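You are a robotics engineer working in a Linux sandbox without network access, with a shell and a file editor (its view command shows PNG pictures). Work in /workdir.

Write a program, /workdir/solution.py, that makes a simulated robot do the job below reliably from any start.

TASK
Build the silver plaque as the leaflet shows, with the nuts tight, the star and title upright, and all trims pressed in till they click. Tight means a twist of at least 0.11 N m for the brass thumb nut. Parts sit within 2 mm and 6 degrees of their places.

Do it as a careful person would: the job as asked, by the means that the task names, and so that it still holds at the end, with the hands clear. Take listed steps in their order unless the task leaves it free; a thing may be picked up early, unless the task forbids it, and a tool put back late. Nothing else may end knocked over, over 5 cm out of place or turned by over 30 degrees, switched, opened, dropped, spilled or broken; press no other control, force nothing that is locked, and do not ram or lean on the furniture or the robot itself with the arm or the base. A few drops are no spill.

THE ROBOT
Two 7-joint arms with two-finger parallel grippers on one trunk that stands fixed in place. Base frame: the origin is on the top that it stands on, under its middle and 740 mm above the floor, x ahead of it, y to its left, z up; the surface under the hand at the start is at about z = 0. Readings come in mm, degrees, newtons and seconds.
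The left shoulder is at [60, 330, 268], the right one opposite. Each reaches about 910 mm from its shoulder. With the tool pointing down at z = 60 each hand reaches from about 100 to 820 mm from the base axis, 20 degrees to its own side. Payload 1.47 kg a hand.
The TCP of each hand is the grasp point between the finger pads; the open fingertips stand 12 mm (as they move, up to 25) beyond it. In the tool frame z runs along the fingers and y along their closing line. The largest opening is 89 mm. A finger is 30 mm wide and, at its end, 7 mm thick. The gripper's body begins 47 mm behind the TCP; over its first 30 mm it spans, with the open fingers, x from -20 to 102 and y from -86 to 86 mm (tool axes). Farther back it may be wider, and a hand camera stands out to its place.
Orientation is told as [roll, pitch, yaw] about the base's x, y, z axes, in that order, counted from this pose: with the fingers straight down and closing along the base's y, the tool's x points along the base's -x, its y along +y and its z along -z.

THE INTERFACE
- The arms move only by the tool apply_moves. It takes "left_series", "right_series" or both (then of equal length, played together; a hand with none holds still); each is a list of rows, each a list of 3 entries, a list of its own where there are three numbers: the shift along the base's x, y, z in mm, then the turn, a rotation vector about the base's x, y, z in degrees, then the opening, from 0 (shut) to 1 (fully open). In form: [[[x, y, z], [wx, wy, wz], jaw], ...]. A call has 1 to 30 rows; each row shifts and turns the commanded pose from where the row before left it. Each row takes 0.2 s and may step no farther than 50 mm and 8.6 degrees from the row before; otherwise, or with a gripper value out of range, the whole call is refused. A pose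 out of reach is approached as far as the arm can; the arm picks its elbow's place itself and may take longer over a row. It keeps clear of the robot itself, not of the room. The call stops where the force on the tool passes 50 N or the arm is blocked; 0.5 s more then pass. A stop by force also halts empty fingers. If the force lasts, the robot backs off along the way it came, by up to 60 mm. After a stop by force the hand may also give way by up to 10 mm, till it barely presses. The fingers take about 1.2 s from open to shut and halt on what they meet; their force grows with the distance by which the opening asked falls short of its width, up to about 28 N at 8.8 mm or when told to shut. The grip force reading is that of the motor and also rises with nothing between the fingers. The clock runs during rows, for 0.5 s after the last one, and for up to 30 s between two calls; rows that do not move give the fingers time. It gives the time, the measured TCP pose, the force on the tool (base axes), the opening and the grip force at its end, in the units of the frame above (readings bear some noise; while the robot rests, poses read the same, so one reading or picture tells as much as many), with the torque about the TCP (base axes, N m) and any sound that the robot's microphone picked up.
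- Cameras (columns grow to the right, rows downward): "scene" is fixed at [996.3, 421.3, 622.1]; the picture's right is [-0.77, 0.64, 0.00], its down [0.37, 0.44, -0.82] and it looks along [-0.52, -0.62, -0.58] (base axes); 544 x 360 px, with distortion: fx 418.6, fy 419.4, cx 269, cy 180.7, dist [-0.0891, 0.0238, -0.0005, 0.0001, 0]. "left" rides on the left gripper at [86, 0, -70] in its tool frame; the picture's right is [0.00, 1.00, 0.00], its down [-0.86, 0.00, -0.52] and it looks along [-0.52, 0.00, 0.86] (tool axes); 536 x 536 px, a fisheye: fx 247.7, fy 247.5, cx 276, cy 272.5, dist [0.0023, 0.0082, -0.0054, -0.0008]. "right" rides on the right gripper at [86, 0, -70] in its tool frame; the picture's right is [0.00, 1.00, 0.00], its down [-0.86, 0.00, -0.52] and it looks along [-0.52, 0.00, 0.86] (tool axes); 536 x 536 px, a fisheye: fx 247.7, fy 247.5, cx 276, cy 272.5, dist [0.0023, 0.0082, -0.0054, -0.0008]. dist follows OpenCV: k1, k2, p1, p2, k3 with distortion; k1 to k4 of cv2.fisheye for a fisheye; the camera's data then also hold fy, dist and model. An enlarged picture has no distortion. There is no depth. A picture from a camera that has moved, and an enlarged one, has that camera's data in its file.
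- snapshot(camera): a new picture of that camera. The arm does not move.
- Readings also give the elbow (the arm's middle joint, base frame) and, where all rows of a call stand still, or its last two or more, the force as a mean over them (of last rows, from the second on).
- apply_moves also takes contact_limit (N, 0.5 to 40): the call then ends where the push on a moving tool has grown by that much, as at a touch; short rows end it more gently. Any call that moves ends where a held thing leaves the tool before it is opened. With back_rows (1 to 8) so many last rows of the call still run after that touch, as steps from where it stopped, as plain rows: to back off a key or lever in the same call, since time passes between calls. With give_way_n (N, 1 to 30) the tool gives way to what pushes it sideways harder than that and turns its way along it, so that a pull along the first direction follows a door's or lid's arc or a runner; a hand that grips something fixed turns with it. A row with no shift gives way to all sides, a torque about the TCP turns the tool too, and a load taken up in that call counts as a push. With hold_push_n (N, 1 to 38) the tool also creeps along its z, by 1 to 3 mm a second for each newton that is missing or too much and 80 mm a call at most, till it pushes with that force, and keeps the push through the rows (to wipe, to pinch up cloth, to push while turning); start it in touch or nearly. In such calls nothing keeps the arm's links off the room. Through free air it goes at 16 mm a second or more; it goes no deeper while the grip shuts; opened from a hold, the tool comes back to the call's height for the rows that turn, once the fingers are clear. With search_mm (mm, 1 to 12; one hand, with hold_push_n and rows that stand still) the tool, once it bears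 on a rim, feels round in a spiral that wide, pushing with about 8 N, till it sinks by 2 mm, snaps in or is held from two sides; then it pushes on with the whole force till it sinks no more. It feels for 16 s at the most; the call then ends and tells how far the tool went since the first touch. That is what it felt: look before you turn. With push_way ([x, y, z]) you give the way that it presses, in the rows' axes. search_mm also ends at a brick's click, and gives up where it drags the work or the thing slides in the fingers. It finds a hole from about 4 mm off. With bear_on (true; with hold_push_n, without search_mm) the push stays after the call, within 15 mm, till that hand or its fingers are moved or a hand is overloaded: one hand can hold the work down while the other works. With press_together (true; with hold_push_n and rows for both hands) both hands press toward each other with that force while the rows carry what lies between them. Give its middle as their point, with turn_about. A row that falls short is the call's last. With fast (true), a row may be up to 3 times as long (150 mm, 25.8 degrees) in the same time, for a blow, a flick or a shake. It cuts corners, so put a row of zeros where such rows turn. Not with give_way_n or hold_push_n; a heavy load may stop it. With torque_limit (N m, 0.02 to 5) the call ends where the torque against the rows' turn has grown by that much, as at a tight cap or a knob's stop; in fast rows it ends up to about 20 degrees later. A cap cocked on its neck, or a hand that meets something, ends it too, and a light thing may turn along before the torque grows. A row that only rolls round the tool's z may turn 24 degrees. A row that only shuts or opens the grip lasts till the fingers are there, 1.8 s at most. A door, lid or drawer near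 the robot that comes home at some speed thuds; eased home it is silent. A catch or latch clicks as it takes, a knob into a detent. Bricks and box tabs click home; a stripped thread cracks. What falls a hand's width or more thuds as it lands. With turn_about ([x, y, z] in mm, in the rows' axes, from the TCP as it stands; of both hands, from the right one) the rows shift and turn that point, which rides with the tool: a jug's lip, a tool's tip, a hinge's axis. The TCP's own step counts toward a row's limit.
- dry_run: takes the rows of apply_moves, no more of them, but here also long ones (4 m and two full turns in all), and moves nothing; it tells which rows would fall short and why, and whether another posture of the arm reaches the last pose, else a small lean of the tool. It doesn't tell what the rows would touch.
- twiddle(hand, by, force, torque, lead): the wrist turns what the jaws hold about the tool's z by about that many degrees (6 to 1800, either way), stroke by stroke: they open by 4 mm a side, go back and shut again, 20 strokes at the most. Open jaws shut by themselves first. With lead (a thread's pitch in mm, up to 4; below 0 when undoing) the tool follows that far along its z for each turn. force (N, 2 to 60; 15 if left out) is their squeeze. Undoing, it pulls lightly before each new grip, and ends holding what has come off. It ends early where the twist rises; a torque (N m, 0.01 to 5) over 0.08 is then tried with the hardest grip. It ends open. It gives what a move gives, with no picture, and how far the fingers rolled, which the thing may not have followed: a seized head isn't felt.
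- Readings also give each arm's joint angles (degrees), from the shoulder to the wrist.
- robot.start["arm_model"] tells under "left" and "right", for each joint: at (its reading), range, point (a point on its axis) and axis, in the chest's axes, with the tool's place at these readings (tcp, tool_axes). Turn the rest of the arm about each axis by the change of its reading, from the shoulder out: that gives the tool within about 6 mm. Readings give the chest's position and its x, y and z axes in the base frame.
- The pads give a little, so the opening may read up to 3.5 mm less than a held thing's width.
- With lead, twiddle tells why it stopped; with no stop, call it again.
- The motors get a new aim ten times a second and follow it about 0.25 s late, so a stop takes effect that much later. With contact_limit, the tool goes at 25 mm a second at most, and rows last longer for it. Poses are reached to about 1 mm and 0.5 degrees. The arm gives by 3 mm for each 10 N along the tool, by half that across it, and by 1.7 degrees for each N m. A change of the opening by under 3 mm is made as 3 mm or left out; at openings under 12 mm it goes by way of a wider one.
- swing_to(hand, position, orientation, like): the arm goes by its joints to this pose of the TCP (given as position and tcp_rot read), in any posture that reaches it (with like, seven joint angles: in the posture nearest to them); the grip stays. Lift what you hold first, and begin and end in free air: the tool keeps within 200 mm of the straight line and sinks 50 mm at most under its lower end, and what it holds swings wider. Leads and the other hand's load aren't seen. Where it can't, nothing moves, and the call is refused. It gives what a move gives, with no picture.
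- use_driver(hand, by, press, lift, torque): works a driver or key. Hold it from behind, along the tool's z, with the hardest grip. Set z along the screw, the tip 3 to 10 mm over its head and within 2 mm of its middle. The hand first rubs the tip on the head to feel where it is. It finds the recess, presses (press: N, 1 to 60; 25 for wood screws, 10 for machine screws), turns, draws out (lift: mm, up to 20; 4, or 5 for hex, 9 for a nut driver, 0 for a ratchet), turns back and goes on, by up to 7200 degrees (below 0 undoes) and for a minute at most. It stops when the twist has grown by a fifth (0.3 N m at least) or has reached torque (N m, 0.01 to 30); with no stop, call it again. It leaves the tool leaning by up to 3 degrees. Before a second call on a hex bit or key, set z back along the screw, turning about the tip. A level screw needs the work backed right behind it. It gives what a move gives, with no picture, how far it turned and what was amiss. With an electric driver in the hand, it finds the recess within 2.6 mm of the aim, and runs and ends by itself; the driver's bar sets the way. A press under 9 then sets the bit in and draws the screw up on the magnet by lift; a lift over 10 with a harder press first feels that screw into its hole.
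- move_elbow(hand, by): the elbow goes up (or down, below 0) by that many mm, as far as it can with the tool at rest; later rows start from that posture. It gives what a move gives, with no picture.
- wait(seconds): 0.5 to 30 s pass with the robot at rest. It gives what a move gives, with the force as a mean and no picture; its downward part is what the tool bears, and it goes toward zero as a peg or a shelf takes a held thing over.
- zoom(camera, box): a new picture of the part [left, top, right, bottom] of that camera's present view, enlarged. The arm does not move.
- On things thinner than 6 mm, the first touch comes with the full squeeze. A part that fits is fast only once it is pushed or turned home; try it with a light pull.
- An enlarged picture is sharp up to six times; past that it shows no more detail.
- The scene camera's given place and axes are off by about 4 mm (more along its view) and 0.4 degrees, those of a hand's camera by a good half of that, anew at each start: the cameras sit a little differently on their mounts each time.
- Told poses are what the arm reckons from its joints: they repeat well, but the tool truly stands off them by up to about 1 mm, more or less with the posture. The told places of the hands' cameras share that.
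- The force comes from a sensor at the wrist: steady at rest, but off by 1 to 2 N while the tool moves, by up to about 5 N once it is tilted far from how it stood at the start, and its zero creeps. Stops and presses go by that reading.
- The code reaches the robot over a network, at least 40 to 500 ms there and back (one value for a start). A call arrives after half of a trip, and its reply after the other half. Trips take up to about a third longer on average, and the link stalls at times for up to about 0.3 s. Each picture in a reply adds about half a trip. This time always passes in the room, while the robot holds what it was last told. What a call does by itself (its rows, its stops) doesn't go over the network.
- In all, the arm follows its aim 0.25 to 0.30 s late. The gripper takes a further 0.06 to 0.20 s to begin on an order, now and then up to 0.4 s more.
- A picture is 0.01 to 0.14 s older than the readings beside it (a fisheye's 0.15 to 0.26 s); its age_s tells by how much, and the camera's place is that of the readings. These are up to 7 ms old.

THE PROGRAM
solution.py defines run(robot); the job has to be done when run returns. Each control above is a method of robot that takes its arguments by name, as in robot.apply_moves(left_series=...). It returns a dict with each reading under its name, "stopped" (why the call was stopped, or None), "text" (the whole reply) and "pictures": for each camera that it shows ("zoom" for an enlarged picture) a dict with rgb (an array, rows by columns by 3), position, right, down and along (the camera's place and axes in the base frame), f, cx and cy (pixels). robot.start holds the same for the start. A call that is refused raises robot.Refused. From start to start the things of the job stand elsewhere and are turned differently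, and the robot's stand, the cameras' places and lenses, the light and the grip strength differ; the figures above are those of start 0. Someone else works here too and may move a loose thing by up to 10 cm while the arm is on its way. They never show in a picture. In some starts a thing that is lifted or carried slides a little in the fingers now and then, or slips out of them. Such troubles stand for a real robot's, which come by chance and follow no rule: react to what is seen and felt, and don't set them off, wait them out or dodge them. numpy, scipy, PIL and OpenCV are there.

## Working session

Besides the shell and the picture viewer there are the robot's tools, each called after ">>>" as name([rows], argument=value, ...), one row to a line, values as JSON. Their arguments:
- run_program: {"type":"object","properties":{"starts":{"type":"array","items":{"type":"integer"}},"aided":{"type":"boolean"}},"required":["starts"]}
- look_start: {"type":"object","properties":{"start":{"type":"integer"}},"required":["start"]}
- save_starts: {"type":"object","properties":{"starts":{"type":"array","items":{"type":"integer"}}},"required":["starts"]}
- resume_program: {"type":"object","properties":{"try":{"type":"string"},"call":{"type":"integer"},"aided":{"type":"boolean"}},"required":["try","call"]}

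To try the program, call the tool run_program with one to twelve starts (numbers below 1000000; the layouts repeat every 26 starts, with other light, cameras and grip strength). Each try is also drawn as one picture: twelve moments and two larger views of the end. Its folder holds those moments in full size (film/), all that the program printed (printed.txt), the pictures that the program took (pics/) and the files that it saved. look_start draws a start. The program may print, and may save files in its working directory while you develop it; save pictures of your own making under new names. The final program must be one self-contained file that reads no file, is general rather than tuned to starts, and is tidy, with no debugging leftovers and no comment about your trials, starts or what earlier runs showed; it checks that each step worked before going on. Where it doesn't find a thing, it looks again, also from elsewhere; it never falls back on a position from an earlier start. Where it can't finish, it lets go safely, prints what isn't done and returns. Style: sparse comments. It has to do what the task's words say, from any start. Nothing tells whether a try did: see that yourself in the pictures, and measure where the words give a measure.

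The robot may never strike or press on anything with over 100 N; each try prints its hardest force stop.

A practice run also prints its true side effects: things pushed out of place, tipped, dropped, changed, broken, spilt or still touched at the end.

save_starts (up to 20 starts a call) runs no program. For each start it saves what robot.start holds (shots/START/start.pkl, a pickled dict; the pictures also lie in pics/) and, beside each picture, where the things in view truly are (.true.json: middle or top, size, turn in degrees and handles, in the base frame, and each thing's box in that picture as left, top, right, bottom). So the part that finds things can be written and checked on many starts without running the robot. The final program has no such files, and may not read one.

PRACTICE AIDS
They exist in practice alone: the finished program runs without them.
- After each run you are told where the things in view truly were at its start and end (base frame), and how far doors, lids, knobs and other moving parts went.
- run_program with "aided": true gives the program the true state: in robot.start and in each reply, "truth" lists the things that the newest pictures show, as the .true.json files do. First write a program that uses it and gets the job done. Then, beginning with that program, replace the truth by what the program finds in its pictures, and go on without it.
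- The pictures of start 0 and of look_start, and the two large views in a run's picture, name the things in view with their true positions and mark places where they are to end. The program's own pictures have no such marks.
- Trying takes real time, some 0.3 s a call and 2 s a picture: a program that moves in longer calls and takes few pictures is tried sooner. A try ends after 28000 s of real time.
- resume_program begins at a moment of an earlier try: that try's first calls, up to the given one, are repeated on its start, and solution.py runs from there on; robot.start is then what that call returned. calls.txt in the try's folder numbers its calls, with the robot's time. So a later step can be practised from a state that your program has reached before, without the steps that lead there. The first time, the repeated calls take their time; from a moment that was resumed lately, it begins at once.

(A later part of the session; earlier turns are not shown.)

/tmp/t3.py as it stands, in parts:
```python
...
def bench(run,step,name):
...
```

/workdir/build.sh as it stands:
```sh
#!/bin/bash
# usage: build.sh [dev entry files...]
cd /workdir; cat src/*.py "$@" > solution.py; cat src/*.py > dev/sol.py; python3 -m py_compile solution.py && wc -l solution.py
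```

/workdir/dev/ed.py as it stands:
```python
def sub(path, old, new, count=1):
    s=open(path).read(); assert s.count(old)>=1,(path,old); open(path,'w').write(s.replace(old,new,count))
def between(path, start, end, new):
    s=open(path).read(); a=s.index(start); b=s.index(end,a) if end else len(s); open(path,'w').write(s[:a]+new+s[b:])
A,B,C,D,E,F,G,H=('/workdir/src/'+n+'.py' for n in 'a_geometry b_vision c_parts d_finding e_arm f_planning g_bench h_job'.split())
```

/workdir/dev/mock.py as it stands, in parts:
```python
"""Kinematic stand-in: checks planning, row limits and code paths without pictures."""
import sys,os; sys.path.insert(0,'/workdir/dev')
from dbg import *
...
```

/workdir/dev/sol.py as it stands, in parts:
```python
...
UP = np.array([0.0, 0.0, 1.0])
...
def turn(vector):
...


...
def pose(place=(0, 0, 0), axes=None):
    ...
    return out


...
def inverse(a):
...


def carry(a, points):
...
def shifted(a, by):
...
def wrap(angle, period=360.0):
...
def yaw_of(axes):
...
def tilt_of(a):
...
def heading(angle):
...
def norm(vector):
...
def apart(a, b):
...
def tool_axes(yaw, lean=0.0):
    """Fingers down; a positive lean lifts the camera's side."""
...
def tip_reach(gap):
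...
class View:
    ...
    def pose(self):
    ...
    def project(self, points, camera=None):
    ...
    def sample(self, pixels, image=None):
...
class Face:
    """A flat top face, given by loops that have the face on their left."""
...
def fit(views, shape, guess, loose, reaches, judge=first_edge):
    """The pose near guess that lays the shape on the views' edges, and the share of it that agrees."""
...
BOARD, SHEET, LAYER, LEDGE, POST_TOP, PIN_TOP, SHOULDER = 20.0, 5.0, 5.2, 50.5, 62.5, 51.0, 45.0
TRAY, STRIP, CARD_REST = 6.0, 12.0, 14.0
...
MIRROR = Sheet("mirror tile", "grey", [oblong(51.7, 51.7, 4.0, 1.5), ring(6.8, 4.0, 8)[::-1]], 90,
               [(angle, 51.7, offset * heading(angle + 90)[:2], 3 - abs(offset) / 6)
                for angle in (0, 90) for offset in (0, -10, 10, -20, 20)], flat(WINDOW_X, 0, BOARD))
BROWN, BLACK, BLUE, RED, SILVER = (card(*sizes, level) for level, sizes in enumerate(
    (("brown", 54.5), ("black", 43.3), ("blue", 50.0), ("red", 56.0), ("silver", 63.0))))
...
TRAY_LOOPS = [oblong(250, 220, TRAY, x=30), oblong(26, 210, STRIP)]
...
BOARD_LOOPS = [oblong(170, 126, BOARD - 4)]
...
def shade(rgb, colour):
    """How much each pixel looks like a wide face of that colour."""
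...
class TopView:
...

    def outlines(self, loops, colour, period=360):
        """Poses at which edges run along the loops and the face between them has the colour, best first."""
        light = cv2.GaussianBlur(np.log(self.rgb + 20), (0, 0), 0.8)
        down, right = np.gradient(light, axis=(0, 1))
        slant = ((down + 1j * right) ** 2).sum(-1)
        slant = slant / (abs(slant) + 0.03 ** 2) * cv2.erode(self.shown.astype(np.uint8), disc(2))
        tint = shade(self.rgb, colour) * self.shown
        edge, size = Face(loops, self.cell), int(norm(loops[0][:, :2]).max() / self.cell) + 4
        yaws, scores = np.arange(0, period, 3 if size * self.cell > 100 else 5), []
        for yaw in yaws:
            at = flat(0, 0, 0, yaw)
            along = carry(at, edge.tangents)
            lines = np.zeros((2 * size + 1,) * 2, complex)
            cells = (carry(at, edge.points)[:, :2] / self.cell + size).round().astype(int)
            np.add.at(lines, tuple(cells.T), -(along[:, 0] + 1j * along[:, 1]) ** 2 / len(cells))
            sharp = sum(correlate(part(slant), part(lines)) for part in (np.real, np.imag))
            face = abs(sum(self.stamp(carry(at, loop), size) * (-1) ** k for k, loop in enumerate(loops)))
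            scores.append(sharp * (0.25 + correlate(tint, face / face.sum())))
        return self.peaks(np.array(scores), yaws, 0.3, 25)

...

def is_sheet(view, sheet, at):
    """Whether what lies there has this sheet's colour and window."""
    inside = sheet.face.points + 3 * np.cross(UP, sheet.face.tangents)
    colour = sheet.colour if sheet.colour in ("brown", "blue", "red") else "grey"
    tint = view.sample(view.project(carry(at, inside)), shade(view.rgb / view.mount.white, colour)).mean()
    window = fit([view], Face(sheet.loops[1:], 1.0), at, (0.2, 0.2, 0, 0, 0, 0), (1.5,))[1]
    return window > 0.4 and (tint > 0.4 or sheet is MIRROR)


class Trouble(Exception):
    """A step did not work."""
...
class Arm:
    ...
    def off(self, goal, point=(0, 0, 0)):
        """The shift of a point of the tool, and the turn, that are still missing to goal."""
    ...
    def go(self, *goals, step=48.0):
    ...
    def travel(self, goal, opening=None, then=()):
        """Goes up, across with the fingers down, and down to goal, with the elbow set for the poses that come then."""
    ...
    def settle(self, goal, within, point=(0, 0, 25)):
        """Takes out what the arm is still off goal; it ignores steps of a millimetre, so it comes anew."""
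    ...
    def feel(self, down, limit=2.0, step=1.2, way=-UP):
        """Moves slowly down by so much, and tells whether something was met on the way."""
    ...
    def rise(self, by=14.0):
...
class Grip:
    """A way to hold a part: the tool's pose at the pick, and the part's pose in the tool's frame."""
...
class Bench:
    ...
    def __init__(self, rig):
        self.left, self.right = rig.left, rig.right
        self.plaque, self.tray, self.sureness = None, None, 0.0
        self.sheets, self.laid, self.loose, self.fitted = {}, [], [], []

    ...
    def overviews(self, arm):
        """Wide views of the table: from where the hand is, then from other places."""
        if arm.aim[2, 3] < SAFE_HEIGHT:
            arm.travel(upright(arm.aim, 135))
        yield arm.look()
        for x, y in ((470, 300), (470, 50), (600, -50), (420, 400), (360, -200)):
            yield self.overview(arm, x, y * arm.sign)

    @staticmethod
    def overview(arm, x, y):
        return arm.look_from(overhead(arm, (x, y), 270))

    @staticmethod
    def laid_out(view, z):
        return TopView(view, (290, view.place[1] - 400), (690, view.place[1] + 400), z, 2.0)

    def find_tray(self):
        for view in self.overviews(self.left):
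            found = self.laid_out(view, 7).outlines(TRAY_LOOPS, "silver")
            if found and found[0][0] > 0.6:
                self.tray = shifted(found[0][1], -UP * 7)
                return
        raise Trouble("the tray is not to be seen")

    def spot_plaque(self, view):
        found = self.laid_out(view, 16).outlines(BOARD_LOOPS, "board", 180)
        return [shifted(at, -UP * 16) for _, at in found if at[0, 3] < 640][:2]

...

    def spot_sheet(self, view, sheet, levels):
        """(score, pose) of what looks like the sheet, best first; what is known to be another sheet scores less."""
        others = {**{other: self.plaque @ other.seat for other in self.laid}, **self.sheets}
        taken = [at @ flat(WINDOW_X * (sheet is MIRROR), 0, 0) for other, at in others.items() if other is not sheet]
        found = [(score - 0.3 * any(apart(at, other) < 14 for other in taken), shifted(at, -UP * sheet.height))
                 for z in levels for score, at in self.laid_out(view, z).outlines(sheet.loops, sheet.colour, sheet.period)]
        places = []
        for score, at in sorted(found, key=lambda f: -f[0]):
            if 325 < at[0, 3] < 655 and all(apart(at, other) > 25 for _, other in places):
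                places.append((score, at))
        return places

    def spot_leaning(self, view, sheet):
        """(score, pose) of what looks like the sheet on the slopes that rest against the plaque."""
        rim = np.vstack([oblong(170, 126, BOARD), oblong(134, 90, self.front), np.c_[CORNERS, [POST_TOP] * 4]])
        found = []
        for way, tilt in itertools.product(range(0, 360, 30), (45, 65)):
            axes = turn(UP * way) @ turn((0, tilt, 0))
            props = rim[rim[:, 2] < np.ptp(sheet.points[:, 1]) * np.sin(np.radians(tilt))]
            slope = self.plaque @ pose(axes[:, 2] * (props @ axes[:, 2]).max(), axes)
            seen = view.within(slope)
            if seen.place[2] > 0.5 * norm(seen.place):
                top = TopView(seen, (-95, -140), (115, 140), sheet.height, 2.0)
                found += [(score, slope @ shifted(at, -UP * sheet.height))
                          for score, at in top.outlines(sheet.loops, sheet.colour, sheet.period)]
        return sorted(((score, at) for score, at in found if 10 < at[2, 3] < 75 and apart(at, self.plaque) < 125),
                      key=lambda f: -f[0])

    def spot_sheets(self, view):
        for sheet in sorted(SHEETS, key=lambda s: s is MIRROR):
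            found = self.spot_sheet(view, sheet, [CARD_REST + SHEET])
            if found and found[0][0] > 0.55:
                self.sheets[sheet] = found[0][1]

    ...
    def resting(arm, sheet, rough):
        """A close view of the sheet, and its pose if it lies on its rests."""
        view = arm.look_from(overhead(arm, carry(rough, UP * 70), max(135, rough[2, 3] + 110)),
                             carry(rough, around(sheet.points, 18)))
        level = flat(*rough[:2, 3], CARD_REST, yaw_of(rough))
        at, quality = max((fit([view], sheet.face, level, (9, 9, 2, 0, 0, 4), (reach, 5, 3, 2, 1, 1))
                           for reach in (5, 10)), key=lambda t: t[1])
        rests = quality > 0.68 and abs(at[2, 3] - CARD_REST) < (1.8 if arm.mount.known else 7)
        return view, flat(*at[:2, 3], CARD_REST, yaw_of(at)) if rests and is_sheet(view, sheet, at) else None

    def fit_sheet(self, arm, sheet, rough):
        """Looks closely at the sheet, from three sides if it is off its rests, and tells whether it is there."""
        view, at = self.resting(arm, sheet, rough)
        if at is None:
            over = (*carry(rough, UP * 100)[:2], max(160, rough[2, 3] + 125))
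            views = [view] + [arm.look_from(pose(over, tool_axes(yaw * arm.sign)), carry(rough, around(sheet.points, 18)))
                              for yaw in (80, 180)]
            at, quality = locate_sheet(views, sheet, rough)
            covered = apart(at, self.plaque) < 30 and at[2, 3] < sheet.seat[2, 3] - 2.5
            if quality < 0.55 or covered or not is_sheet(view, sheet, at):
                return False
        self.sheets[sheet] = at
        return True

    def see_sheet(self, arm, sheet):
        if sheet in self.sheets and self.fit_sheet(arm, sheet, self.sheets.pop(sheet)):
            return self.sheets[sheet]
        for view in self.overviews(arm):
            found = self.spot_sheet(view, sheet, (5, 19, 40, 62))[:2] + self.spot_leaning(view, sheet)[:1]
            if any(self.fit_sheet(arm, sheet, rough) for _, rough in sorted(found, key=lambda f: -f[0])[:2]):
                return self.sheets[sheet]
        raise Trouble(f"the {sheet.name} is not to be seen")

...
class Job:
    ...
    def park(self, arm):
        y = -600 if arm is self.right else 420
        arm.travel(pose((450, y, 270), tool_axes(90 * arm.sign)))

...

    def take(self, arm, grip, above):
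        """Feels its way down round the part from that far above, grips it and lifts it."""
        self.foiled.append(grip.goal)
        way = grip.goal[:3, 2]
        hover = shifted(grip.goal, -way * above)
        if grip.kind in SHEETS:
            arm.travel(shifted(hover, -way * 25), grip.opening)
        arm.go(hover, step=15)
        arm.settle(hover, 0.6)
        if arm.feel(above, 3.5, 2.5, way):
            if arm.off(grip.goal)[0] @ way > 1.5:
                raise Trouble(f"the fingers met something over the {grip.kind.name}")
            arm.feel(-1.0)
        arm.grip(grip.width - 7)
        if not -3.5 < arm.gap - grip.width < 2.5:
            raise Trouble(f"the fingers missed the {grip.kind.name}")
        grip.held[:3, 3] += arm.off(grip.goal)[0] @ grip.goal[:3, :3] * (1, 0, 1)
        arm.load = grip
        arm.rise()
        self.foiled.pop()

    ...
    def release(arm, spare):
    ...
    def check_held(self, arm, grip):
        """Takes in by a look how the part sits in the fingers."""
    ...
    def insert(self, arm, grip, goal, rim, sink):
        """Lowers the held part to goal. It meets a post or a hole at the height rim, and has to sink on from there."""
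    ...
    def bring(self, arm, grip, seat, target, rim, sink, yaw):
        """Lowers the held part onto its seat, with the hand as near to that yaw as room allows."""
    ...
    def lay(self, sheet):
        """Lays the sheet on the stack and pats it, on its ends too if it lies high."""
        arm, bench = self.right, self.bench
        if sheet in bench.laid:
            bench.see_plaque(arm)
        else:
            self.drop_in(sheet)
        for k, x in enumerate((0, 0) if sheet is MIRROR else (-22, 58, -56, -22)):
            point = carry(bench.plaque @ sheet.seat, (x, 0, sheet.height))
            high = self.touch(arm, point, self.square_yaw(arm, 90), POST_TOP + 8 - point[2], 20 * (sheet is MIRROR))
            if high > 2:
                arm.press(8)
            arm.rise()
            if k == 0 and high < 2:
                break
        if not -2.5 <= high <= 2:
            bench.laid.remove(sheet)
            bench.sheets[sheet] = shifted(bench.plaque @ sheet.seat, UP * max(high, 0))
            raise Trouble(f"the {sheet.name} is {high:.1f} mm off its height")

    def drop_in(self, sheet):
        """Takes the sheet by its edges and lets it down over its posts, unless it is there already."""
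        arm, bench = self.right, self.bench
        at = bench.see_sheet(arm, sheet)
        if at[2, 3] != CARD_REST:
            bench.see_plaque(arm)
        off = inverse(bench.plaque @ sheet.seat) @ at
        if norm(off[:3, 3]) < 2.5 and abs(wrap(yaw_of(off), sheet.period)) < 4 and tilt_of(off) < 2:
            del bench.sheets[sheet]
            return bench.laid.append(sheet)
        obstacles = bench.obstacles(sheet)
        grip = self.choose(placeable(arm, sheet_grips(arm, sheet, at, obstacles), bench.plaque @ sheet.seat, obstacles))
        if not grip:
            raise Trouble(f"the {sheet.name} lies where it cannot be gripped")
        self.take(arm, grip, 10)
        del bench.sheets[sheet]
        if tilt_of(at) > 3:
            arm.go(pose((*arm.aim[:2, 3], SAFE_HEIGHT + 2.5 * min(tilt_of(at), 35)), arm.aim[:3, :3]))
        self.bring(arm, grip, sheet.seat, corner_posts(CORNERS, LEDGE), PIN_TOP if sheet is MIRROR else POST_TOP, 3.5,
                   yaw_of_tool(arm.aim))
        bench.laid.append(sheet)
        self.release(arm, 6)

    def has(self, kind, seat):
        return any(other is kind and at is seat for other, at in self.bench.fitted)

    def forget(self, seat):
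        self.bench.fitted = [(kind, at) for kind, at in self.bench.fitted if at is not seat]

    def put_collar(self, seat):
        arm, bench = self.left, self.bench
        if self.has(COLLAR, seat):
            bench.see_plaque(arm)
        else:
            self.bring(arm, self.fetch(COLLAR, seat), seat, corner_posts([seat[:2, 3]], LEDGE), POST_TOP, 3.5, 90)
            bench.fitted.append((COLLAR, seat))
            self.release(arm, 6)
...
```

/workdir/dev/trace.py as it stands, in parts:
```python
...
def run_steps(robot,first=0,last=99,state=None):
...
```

View /workdir/v/a.png

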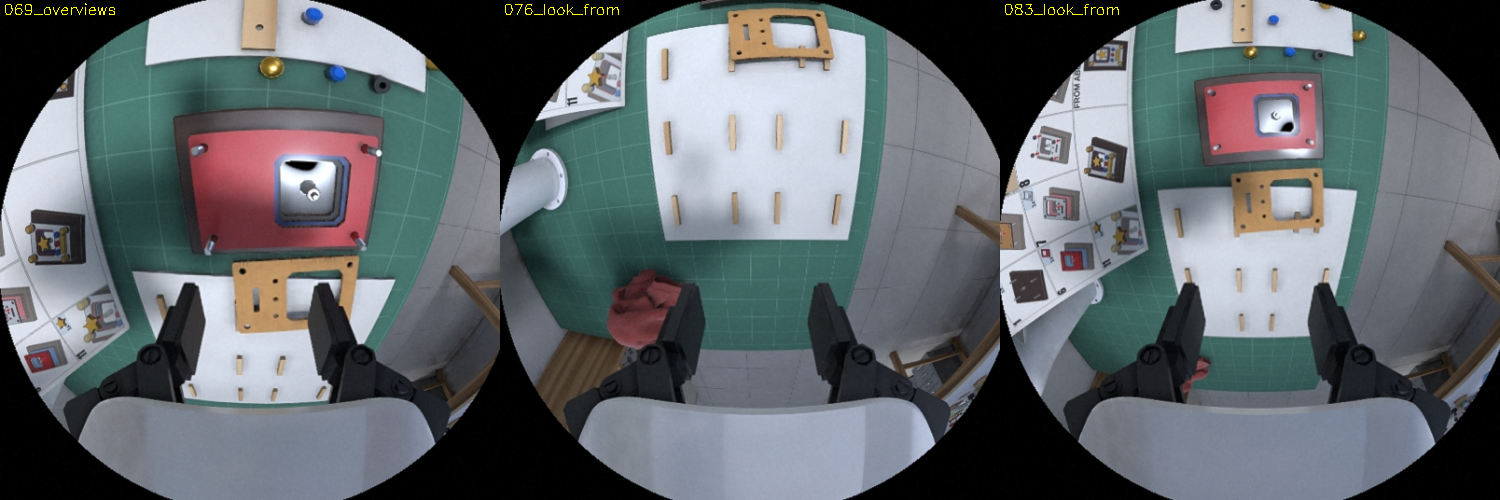

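```bash
cd /workdir && cat > /tmp/e4.py <<'E'
import sys; sys.path.insert(0,'/workdir/dev')
from ed import *
sub(D,'''    def outlines(self, loops, colour, period=360):
        """Poses at which edges run along the loops and the face between them has the colour, best first."""''','''    def outlines(self, loops, colours, period=360):
        """Poses at which edges run along the loops and the face between them has one of the colours, best first."""''')
sub(D,"tint = shade(self.rgb, colour) * self.shown","tint = np.max([shade(self.rgb, colour) for colour in colours], 0) * self.shown")
between(D,"def is_sheet(",None,'''def side_shown(view, sheet, at):
    """"face" or "back" if what lies there has this sheet's window and colour, else None; a card's back is brown."""
    if fit([view], Face(sheet.loops[1:], 1.0), at, (0.2, 0.2, 0, 0, 0, 0), (1.5,))[1] < 0.4:
        return None
    inside = view.project(carry(at, sheet.face.points + 3 * np.cross(UP, sheet.face.tangents)))
    face, back = (view.sample(inside, shade(view.rgb / view.mount.white, colour)).mean()
                  for colour in (sheet.colour if sheet in (BROWN, BLUE, RED) else "grey", "brown"))
    return "face" if face > 0.4 or sheet is MIRROR else "back" if back > 0.6 else None
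''')
sub(D,'''""""face" or "back" if what lies there has this sheet's window and colour, else None; a card's back is brown."""''','''"""Which side is up, if what lies there has this sheet's window and colour; a card's back is brown."""''')
sub(G,'outlines(TRAY_LOOPS, "silver")','outlines(TRAY_LOOPS, ["silver"])')
sub(G,'outlines(BOARD_LOOPS, "board", 180)','outlines(BOARD_LOOPS, ["board"], 180)')
sub(G,"def spot_sheet(self, view, sheet, levels):","def spot_sheet(self, view, sheet, levels, colours):")
sub(G,"self.laid_out(view, z).outlines(sheet.loops, sheet.colour, sheet.period)]","self.laid_out(view, z).outlines(sheet.loops, colours, sheet.period)]")
sub(G,"def spot_leaning(self, view, sheet):","def spot_leaning(self, view, sheet, colours):")
sub(G,"top.outlines(sheet.loops, sheet.colour, sheet.period)]","top.outlines(sheet.loops, colours, sheet.period)]")
sub(G,"self.spot_sheet(view, sheet, [CARD_REST + SHEET])","self.spot_sheet(view, sheet, [CARD_REST + SHEET], [sheet.colour])")
sub(G,'''            found = self.spot_sheet(view, sheet, (5, 19, 40, 62))[:2] + self.spot_leaning(view, sheet)[:1]
''','''            found = self.spot_sheet(view, sheet, (5, 19, 40, 62), colours) + self.spot_leaning(view, sheet, colours)[:1]
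''')
sub(G,'''            return self.sheets[sheet]
        for view in self.overviews(arm):''','''            return self.sheets[sheet]
        colours = [sheet.colour] + ["brown"] * (sheet is not MIRROR)
        for view in self.overviews(arm):''')
sub(G,"if rests and is_sheet(view, sheet, at) else None","if rests and side_shown(view, sheet, at) else None")
sub(G,'''or not is_sheet(view, sheet, at):
                return False
        self.sheets[sheet] = at
''','''or not side_shown(view, sheet, at):
                return False
        self.sheets[sheet], self.upturned = at, side_shown(view, sheet, at) == "back"
''')
sub(G,"self.plaque, self.tray, self.sureness = None, None, 0.0","self.plaque, self.tray, self.sureness, self.upturned = None, None, 0.0, False")
between(H,"    def take(self, arm, grip, above):","    @staticmethod\n    def release",'''    def close_on(self, arm, grip, above):
        """Feels its way round the part from that far above, and grips it."""
        self.foiled.append(grip.goal)
        way = grip.goal[:3, 2]
        hover = shifted(grip.goal, -way * above)
        arm.go(hover, step=15)
        arm.settle(hover, 0.6)
        if arm.feel(above, 3.5, 2.5, way):
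            if arm.off(grip.goal)[0] @ way > 1.5:
                raise Trouble(f"the fingers met something over the {grip.kind.name}")
            arm.feel(-1.0, way=way)
        arm.grip(grip.width - 7)
        if not -3.5 < arm.gap - grip.width < 2.5:
            raise Trouble(f"the fingers missed the {grip.kind.name}")
        grip.held[:3, 3] += arm.off(grip.goal)[0] @ grip.goal[:3, :3] * (1, 0, 1)
        arm.load = grip

    def take(self, arm, grip, above):
        self.close_on(arm, grip, above)
        arm.rise()
        self.foiled.pop()

''')
sub(H,'''        if norm(off[:3, 3]) < 2.5 and abs(wrap(yaw_of(off), sheet.period)) < 4 and tilt_of(off) < 2:
''','''        if norm(off[:3, 3]) < 2.5 and abs(wrap(yaw_of(off), sheet.period)) < 4 and tilt_of(off) < 2 and not bench.upturned:
''')
sub(H,'''        self.take(arm, grip, 10)
''','''        arm.travel(shifted(grip.goal, -35 * grip.goal[:3, 2]), grip.opening)
        self.take(arm, grip, 10)
''')
sub(H,'''        self.bring(arm, grip, sheet.seat,''','''        if bench.upturned:
            arm, grip = self.left, self.turn_over(grip)
        self.bring(arm, grip, sheet.seat,''')
sub(H,'''        bench.laid.append(sheet)
        self.release(arm, 6)
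''','''        bench.laid.append(sheet)
        self.release(arm, 6)
        self.park(self.left)

    def turn_over(self, grip):
        """Passes the held card to the left hand, which takes its opposite bar from the other side."""
        right, left, sheet = self.right, self.left, grip.kind
        right.travel(pose((450, -25, 190), tool_axes(-90, 90)))
        self.check_held(right, grip)
        at = right.at @ grip.held @ pose(UP * SHEET, turn((180, 0, 0)))
        ways = [way for way in sheet.ways if abs(heading(way[0]) @ grip.held[1, :3]) > 0.7]
        angle, width, middle, _ = max(ways, key=lambda way: norm(carry(at, (*way[2], 0)) - right.at[:3, 3]))
        goal = max((at @ pose((*middle, tip_reach(width)), tool_axes(angle + side)) for side in (-90, 90)),
                   key=lambda goal: goal[2, 0])
        taken = Grip(sheet, goal, inverse(goal) @ at, width, width + 14)
        try:
            left.travel(shifted(goal, -180 * goal[:3, 2]), taken.opening)
            self.close_on(left, taken, 12)
        finally:
            free = right if left.load else left
            free.load = None
            free.grip(free.gap + 8)
            free.go(shifted(free.aim, -180 * free.aim[:3, 2]), step=20)
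            self.park(free)
        taken.goal = grip.goal @ grip.held @ inverse(taken.held)
        return taken
''')
sub(H,'''        arm, bench = self.right, self.bench
        if sheet in bench.laid:''','''        arm, bench = self.right, self.bench
        self.park(self.left)
        if sheet in bench.laid:''')
sub(H,'''        y = -600 if arm is self.right else 420
        arm.travel(pose((450, y, 270), tool_axes(90 * arm.sign)))''','''        goal = pose((450, -600 if arm is self.right else 420, 270), tool_axes(90 * arm.sign))
        if apart(goal, arm.aim) > 5:
            arm.travel(goal)''')
E
python3 /tmp/e4.py; grep -n "==== step [89]" runs/022_start17/log.txt; ls runs/022_start17/state*; sed -n '268,270p' runs/022_start17/calls.txt; cat dev/drop.py
```

```text
runs/022_start17/state00.pkl
runs/022_start17/state01.pkl
runs/022_start17/state02.pkl
runs/022_start17/state03.pkl
runs/022_start17/state04.pkl
runs/022_start17/state05.pkl
runs/022_start17/state06.pkl
268 505.1 s apply_moves
269 506.6 s apply_moves
270 506.7 s snapshot
def run(robot):
    job=Job(robot); b=job.bench; R=job.right; L=job.left
    rng=np.random.default_rng(int(abs(robot.start['pictures']['scene']['position'][0])*10)); dropped=set()
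    def ready():
        b.spot_sheets(b.overview(R,470,-300)); b.find_tray(); job.change_hands(); b.see_plaque(R)
    job.persist('ready',ready)
    see=b.see_plaque
    def see2(arm):
        g=arm.load
        if g and g.kind not in dropped:
            dropped.add(g.kind); u=rng.uniform(0.4,2.0)
            A=upright(arm.aim,112); B_=overhead(arm,b.plaque[:3,3]); C_=shifted(b.plaque@g.kind.seat@inverse(g.held),UP*(POST_TOP+40-g.kind.seat[2,3]))
            a,c,t=(A,B_,u) if u<1 else (B_,C_,u-1)
            ys=[arm.middle(p[:3,3])+wrap(yaw_of_tool(p)-arm.middle(p[:3,3])) for p in (a,c)]
            arm.travel(pose(a[:3,3]+t*(c[:3,3]-a[:3,3]),tool_axes(ys[0]+t*(ys[1]-ys[0]))))
            arm.load=None; arm.grip(arm.gap+4); arm.play([arm.row()]*4,arm.aim); log('   DROP',g.kind.name,'u %.2f'%u,arm.at[:3,3])
            raise Trouble('dropped on purpose')
        see(arm)
    b.see_plaque=see2
    for s in SHEETS:
        if not job.persist(s.name,job.lay,s): print('FAILED',s.name); break
    R.look_from(overhead(R,b.plaque[:3,3],200)); log(f'==== end after call {_C[0]} real {_time.time()-_T0:.0f}')
```

```bash
cd /workdir && cat > dev/resume.py <<'E'
def run(robot):
    run_steps(robot,8,9,'/workdir/runs/022_start17/state06.pkl')
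E
./build.sh dev/trace.py dev/resume.py
```

```text
2060 solution.py
```

>>> resume_program(try="022_start17", call=269)

```text
start 17: the program ran to its end; ended at 643 s after 73 calls; force stops 0; side effects: none; picture: runs/030_start17/film.png
truly, at the start (base frame, mm): plaque back middle [475.0, -32.0, 31.0], turned -86.0 degrees; brown window card middle [391.0, -305.0, 17.0], turned 90.0 degrees; black window card middle [549.0, -419.0, 17.0], turned 90.0 degrees; blue window card middle [391.0, -191.0, 17.0], turned 90.0 degrees; red window card middle [549.0, -305.0, 17.0], turned 90.0 degrees; silver window card middle [391.0, -419.0, 17.0], turned 90.0 degrees; mirror tile middle [549.0, -191.0, 16.0], turned 90.0 degrees; black collar middle [413.0, 150.0, 10.0], turned 85.0 degrees; black collar middle [554.0, 67.0, 7.0], turned -9.0 degrees; black collar middle [616.0, 253.0, 4.0], turned 72.0 degrees; black collar middle [397.0, 258.0, 10.0], turned -53.0 degrees; brass thumb nut middle [461.0, 64.0, 8.0], turned -1.0 degrees; brass thumb nut middle [565.0, 160.0, 14.0], turned -41.0 degrees; brass thumb nut middle [615.0, 112.0, 11.0], turned 108.0 degrees; brass thumb nut middle [617.0, 180.0, 8.0], turned 82.0 degrees; blue gem stud middle [513.0, 66.0, 8.0], turned 120.0 degrees
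truly, at the end (base frame, mm): plaque back middle [475.0, -33.0, 31.0], turned -86.0 degrees; brown window card middle [475.0, -33.0, 23.0], turned -86.0 degrees; black window card middle [475.0, -33.0, 28.0], turned -86.0 degrees; blue window card middle [475.0, -33.0, 33.0], turned -86.0 degrees; red window card middle [475.0, -33.0, 38.0], turned -86.0 degrees; silver window card middle [475.0, -33.0, 43.0], turned -86.0 degrees; mirror tile middle [494.0, -32.0, 22.0], turned -176.0 degrees; black collar middle [413.0, 150.0, 10.0], turned 85.0 degrees; black collar middle [554.0, 67.0, 7.0], turned -9.0 degrees; black collar middle [616.0, 253.0, 4.0], turned 72.0 degrees; black collar middle [397.0, 258.0, 10.0], turned -53.0 degrees; brass thumb nut middle [461.0, 64.0, 8.0], turned -1.0 degrees; brass thumb nut middle [565.0, 160.0, 14.0], turned -41.0 degrees; brass thumb nut middle [615.0, 112.0, 11.0], turned 108.0 degrees; brass thumb nut middle [617.0, 180.0, 8.0], turned 82.0 degrees; blue gem stud middle [513.0, 66.0, 8.0], turned 120.0 degrees
left: [] calls 331 real 722
```

```bash
cd /workdir; grep -v "pic \|fit fit_pl\|fit resting\|settle<" runs/030_start17/log.txt | sed 's/ Tz [^ ]*//' | grep -n "turn_over\|TAKE\|TROUB\|check_held\|LOCSH\|close_on\|park" | cut -c1-215 | head -30; ls runs/030_start17/*check_held*; python3 mont.py 3 480 runs/030_start17/*check_held*.png runs/030_start17/film/$(ls runs/030_start17/film | tail -1)
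```

```text
8:   LOCSHEET silver card [ 379.53 -431.19   -0.97] tilt 2 yaw 179.6 q 0.31 from [ 390.  -419.8   14. ] tilt 0 yaw -180.0
12:   LOCSHEET silver card [ 380.08 -430.13    0.52] tilt 1 yaw 0.1 q 0.38 from [ 380.   -429.55    0.  ] tilt 0 yaw 0.0
16:   LOCSHEET silver card [ 429.59 -430.22    1.45] tilt 2 yaw -179.7 q 0.34 from [ 424.   -425.55   14.  ] tilt 0 yaw -180.0
21:   LOCSHEET silver card [ 503.15 -154.96   10.96] tilt 11 yaw 5.2 q 0.65 from [ 502.   -150.68    0.  ] tilt 0 yaw 5.0
26:   TAKE silver card [ 464.09 -154.09   34.72] yaw -85 held [-0.   39.75 22.58] open 62.5 score 11.8
27:#295 574s r go<close_on<take 3 [464.3, -152.5, 44.7] [-2.4, -10.9, -84.7] F [0.3, -0.3, -0.3] gap 62.0 0.0 q [50, 18, -23, 129, -4, 41, -64] 
28:#296 575s r feel<close_on<take 5 [464.4, -154.4, 34.0] [-2.4, -10.9, -84.7] F [0.4, -0.5, -0.4] gap 62.0 0.0 q [49, 19, -22, 129, -3, 39, -65] 
29:#297 576s r grip<close_on<take 1 [464.4, -154.2, 34.9] [-2.4, -10.9, -84.7] F [0.3, -0.1, 0.3] gap 54.8 19.8 q [49, 19, -22, 129, -3, 40, -65] 
32:#300 583s r go<travel<turn_over 16 [450.7, -25.5, 189.7] [157.8, 89.8, 67.9] F [-0.6, -0.5, -1.0] gap 54.8 19.4 q [36, 20, -28, 136, 103, 94, -153] 
33:   fit check_held<turn_over<drop_in [ 1.3  40.04 22.32] tilt 180 yaw -152.9 d [ 1.12  0.29 -0.44 -0.16  0.1  -0.05] q 0.67
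34:   fit check_held<turn_over<drop_in [ 1.37 40.07 22.25] tilt 180 yaw 137.8 d [ 1.2   0.32 -0.5  -0.09  0.2  -0.03] q 0.67
35:#302 586s l go<travel<turn_over 7 [549.3, 197.9, 192.5] [0.0, 0.0, 89.7] F [0.1, -0.9, 0.2] gap 30.0 0.0 q [24, 9, -10, 112, 2, 59, -76] 
36:#303 587s l swivel<travel<turn_over 0 [549.4, 197.5, 192.7] [0.0, 0.1, 89.8] F [0.4, -0.9, 0.4] gap 30.0 0.0 q [37, 10, -23, 112, 4, 59, -78] 
37:#304 588s l swivel<travel<turn_over 0 [549.5, 197.8, 192.2] [0.0, 0.0, 89.7] F [0.2, -0.7, 0.3] gap 30.0 0.1 q [51, 11, -38, 112, 8, 59, -81] 
38:#305 590s l swivel<travel<turn_over 0 [549.8, 197.3, 192.6] [0.1, 0.0, 89.7] F [0.1, -0.7, 0.2] gap 30.0 0.1 q [66, 15, -54, 112, 14, 60, -85] 
39:#306 593s l go<travel<turn_over 12 [550.0, 197.5, 193.1] [-87.3, 89.7, 3.0] F [0.0, -0.8, 0.2] gap 30.0 0.1 q [14, 37, -33, 112, 90, 113, -147] 
40:#307 596s l go<close_on<turn_over 13 [549.8, 29.6, 190.6] [-66.6, 89.7, 23.2] F [0.1, -0.6, 0.4] gap 30.0 0.1 q [30, 33, -26, 116, 104, 97, -145] 
41:#309 599s l feel<close_on<turn_over 5 [549.0, 16.2, 191.4] [-32.9, 89.6, 56.9] F [0.2, -0.6, 0.3] gap 30.0 0.1 q [30, 33, -25, 115, 105, 96, -144] 
42:#310 601s l grip<close_on<turn_over 1 [548.8, 15.7, 191.2] [-24.5, 89.6, 65.2] F [-2.5, -0.9, 0.8] gap 17.2 26.2 q [30, 33, -25, 115, 105, 96, -144] 
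43:#311 602s r grip<turn_over<drop_in 1 [450.3, -25.2, 189.7] [168.3, 90.0, 78.1] F [-0.4, -0.6, -1.0] gap 63.2 0.0 q [36, 20, -28, 136, 103, 94, -153] 
44:#312 605s r go<turn_over<drop_in 10 [450.2, -205.6, 189.3] [173.3, 90.0, 83.2] F [-0.6, -0.8, -1.1] gap 63.2 0.2 q [18, 25, -39, 132, 80, 112, -156] 
45:#313 610s r go<travel<park 22 [450.2, -600.5, 269.9] [0.0, 0.1, -89.9] F [0.2, -0.3, -0.7] gap 63.2 0.0 q [14, -1, -49, 110, 0, 70, -124] 
48:   fit check_held<bring<drop_in [ 1.57 60.04 26.17] tilt 179 yaw -25.7 d [ 1.43  1.29  2.28 -0.43  0.69 -0.16] q 0.95
49:   fit check_held<bring<drop_in [ 1.49 60.09 26.28] tilt 179 yaw -17.0 d [ 1.35  1.34  2.39 -0.46  0.62 -0.18] q 0.95
58:#328 634s l go<travel<park 14 [449.2, 419.7, 269.6] [0.1, -0.3, 90.1] F [0.0, -0.8, 0.3] gap 23.2 0.1 q [58, -32, -58, 124, -28, 77, -78] 
runs/030_start17/016_check_held.png
runs/030_start17/016_check_held.view
runs/030_start17/018_check_held.png
runs/030_start17/018_check_held.view
```

View /workdir/v/a.png

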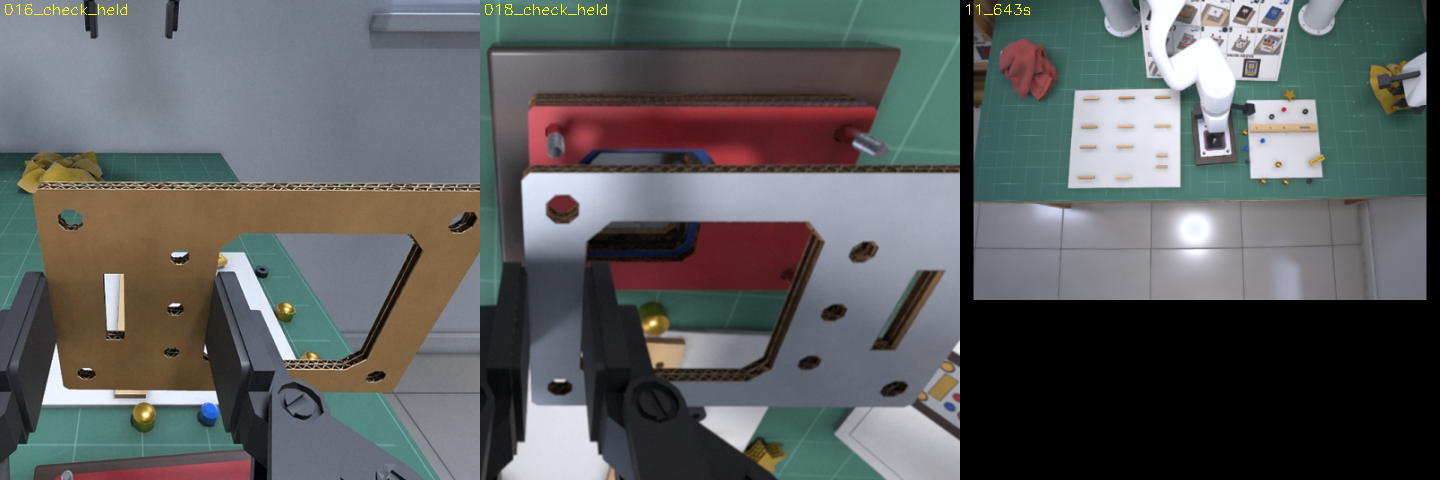

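```bash
cd /workdir; wc -l src/*.py; cat build.sh; ./build.sh; time OMP_NUM_THREADS=1 python3 dev/mock.py 9 2>&1 | tail -20
```

```text
   89 src/a_geometry.py
  265 src/b_vision.py
  133 src/c_parts.py
  280 src/d_finding.py
  282 src/e_arm.py
  135 src/f_planning.py
  265 src/g_bench.py
  528 src/h_job.py
 1977 total
#!/bin/bash
# usage: build.sh [dev entry files...]
cd /workdir; cat src/*.py "$@" > solution.py; cat src/*.py > dev/sol.py; python3 -m py_compile solution.py && wc -l solution.py
1977 solution.py
layout 9 robot s 936 calls 453 cpu 47 swings 13 {('r', 'park'): (9, [60, -22, -84])}
real	0m47.770s
user	0m46.518s
sys	0m0.543s
```

```bash
cd /workdir; ./build.sh dev/trace.py dev/full.py; cp -r src /tmp/src_v31; cat dev/trace.py | head -80; cat dev/full.py
```

```text
2070 solution.py


# ---- dev only ----
import pickle as _pickle, time as _time, sys as _sys, os as _os, traceback as _tb
np.set_printoptions(precision=2, suppress=True, linewidth=200)
_T0=_time.time(); _N=[0]; _C=[0]; _KEEP=True
def p6(a): return np.r_[a[:3,3], turn_of(a[:3,:3])] if a is not None else None
def pp(a): return None if a is None else f'{a[:3,3]} tilt {tilt_of(a):.0f} yaw {yaw_of(a):.1f}'
def log(*a): print(*a, file=open('log.txt','a'), flush=True)
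def _who(skip=()):
    f=_sys._getframe(2); names=[]
    while f and len(names)<3:
        n=f.f_code.co_name
        if n in ('persist','run'): break
        if not n.startswith(('<','_')) and n not in ('call','ask','picture','play','look','wrapped'): names.append(n)
        f=f.f_back
    return '<'.join(names)
_ask=Rig.ask
def _ask2(self,name,**a):
    r=_ask(self,name,**a); _C[0]+=1
    if name not in ('zoom','snapshot'):
        h='left' if 'left_series' in a or a.get('hand')=='left' else 'right'
        extra=[t[:46] if 'as much as was asked' in t or 'torque grew' in t else t[:260] for t in r['text'].split('\n') if t and not t.startswith(('left_','right_','chest','time_s','left joints','right joints'))]
        log(f'#{_C[0]} {r["time_s"]:.0f}s',h[0],_who(),len(a.get(h+'_series',())),r[h+'_position'],r[h+'_tcp_rot'],'F',r[h+'_ft_force'],'Tz',r[h+'_ft_torque'][2],'gap',r[h+'_finger_gap'],r[h+'_finger_force'],'q',[round(v) for v in r[h+'_joint angles']],extra or '')
    return r
Rig.ask=_ask2
_look=Arm.look
def _look2(self,points=None):
    view=_look(self,points); _N[0]+=1; n=f'{_N[0]:03d}_'+_who().split('<')[0]
    cv2.imwrite(n+'.png', view.rgb[..., 2::-1].astype(np.uint8))
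    _pickle.dump(dict(lens=view.lens, told=view.told, fix=view.mount.fix, white=view.mount.white, hidden=cv2.imencode('.png',view.hidden)[1], tool=view.tool), open(n+'.view','wb'))
    log('   pic',n); return view
Arm.look=_look2
_fit=fit
def fit(views,shape,guess,loose,reaches,judge=first_edge):
    at,q=_fit(views,shape,guess,loose,reaches,judge); w=_who()
    if not any(x in w for x in ('locate','tried','read_title','locate_sheet')): log('   fit',w,pp(at),'d',np.r_[at[:3,3]-guess[:3,3],turn_of(at[:3,:3]@guess[:3,:3].T)],'q %.2f'%q); _pickle.dump((_N[0],w,guess,at,q),open('fits.pkl','ab'))
    return at,q
_cal=calibrate
def calibrate(views,*a):
    at,q=_cal(views,*a); log('   calibrate',pp(at),'q %.2f'%q,p6(views[0].mount.fix)); return at,q
_loc=locate
def locate(views,kind,rough):
    at,q=_loc(views,kind,rough); log('   LOCATE',kind.name,pp(at),'q %.2f'%q,'from',rough); _pickle.dump((_N[0],kind.name,rough,at,q),open('locs.pkl','ab')); return at,q
_ls=locate_sheet
def locate_sheet(views,sheet,rough):
    at,q=_ls(views,sheet,rough); log('   LOCSHEET',sheet.name,pp(at),'q %.2f'%q,'from',pp(rough)); _pickle.dump((_N[0],sheet.name,rough,at,q),open('locs.pkl','ab')); return at,q
_take=Job.take
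def _take2(self,arm,grip,above):
    log('   TAKE',grip.kind.name,grip.goal[:3,3],'yaw %.0f'%yaw_of_tool(grip.goal),'held',grip.held[:3,3],'open',grip.opening,'score %.1f'%grip.score); return _take(self,arm,grip,above)
Job.take=_take2
_NAMES={k.name:k for k in KINDS+SHEETS}
def dump(job):
    b=job.bench
    return dict(calls=_C[0],fix=[(a.mount.fix,a.mount.white) for a in (job.left,job.right)],plaque=b.plaque,tray=b.tray,sureness=b.sureness,sheets={s.name:a for s,a in b.sheets.items()},laid=[s.name for s in b.laid],loose=[(p.kind.name,p.at,p.quality,p.misses) for p in b.loose],fitted=[(k.name,s) for k,s in b.fitted],stale=job.stale)
def restore(job,d):
    b=job.bench
    for a,(f,w) in zip((job.left,job.right),d['fix']): a.mount.fix,a.mount.white=f,w
    b.plaque,b.tray,b.sureness=d['plaque'],d['tray'],d['sureness']; job.left.mount.known=job.right.mount.known=True; job.stale=d['stale']; _C[0]=d['calls']
    b.sheets={_NAMES[n]:a for n,a in d['sheets'].items()}; b.laid=[_NAMES[n] for n in d['laid']]; b.fitted=[(_NAMES[n],s) for n,s in d['fitted']]
    b.loose=[Part(_NAMES[n],a,q) for n,a,q,m in d['loose']]
_persist=Job.persist; _S=[0]
def _persist2(self,name,step,*a):
    log(f'==== step {_S[0]} {name} after call {_C[0]} real {_time.time()-_T0:.0f}'); _pickle.dump(dump(self),open(f'state{_S[0]:02d}.pkl','wb')); _S[0]+=1
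    def wrapped(*a):
        try: return step(*a)
        except Trouble as t: log('!!!! TROUBLE',t,[f.name for f in _tb.extract_tb(t.__traceback__)][1:]); raise
    return _persist(self,name,wrapped,*a)
Job.persist=_persist2
class Resumed:
    def __init__(s,robot):
        s.r=robot; pics={c:robot.snapshot(camera=c)['pictures'][c] for c in ('left','right')}
        s.start=dict(robot.wait(seconds=0.5)); s.start['pictures']=pics; s.start['arm_model']=_pickle.load(open('/workdir/shots/0/start.pkl','rb'))['arm_model']
    def __getattr__(s,n): return getattr(s.r,n)
def run_steps(robot,first=0,last=99,state=None):
    job=Job(Resumed(robot) if state else robot)
    if state: restore(job,_pickle.load(open(state,'rb'))); _S[0]=first; _C[0]+=3
    steps=job.steps()[first:last]
    while steps and job.persist(*steps[0]): steps.pop(0)
    _pickle.dump(dump(job),open(f'state{_S[0]:02d}.pkl','wb')); log(f'==== end after call {_C[0]} real {_time.time()-_T0:.0f}')
_run=run; _park=Job.park
def _park2(self,arm):
    if arm is self.left and self.bench.laid:
        try:
            self.bench.see_plaque(arm); arm.look(carry(self.bench.plaque,around(oblong(134,90,46))))
        except Trouble: pass
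    _park(self,arm)
Job.park=_park2
def run(robot):
    try: _run(robot)
    except Exception: log(_tb.format_exc()); raise
    finally: log(f'==== end after call {_C[0]} real {_time.time()-_T0:.0f}')
```

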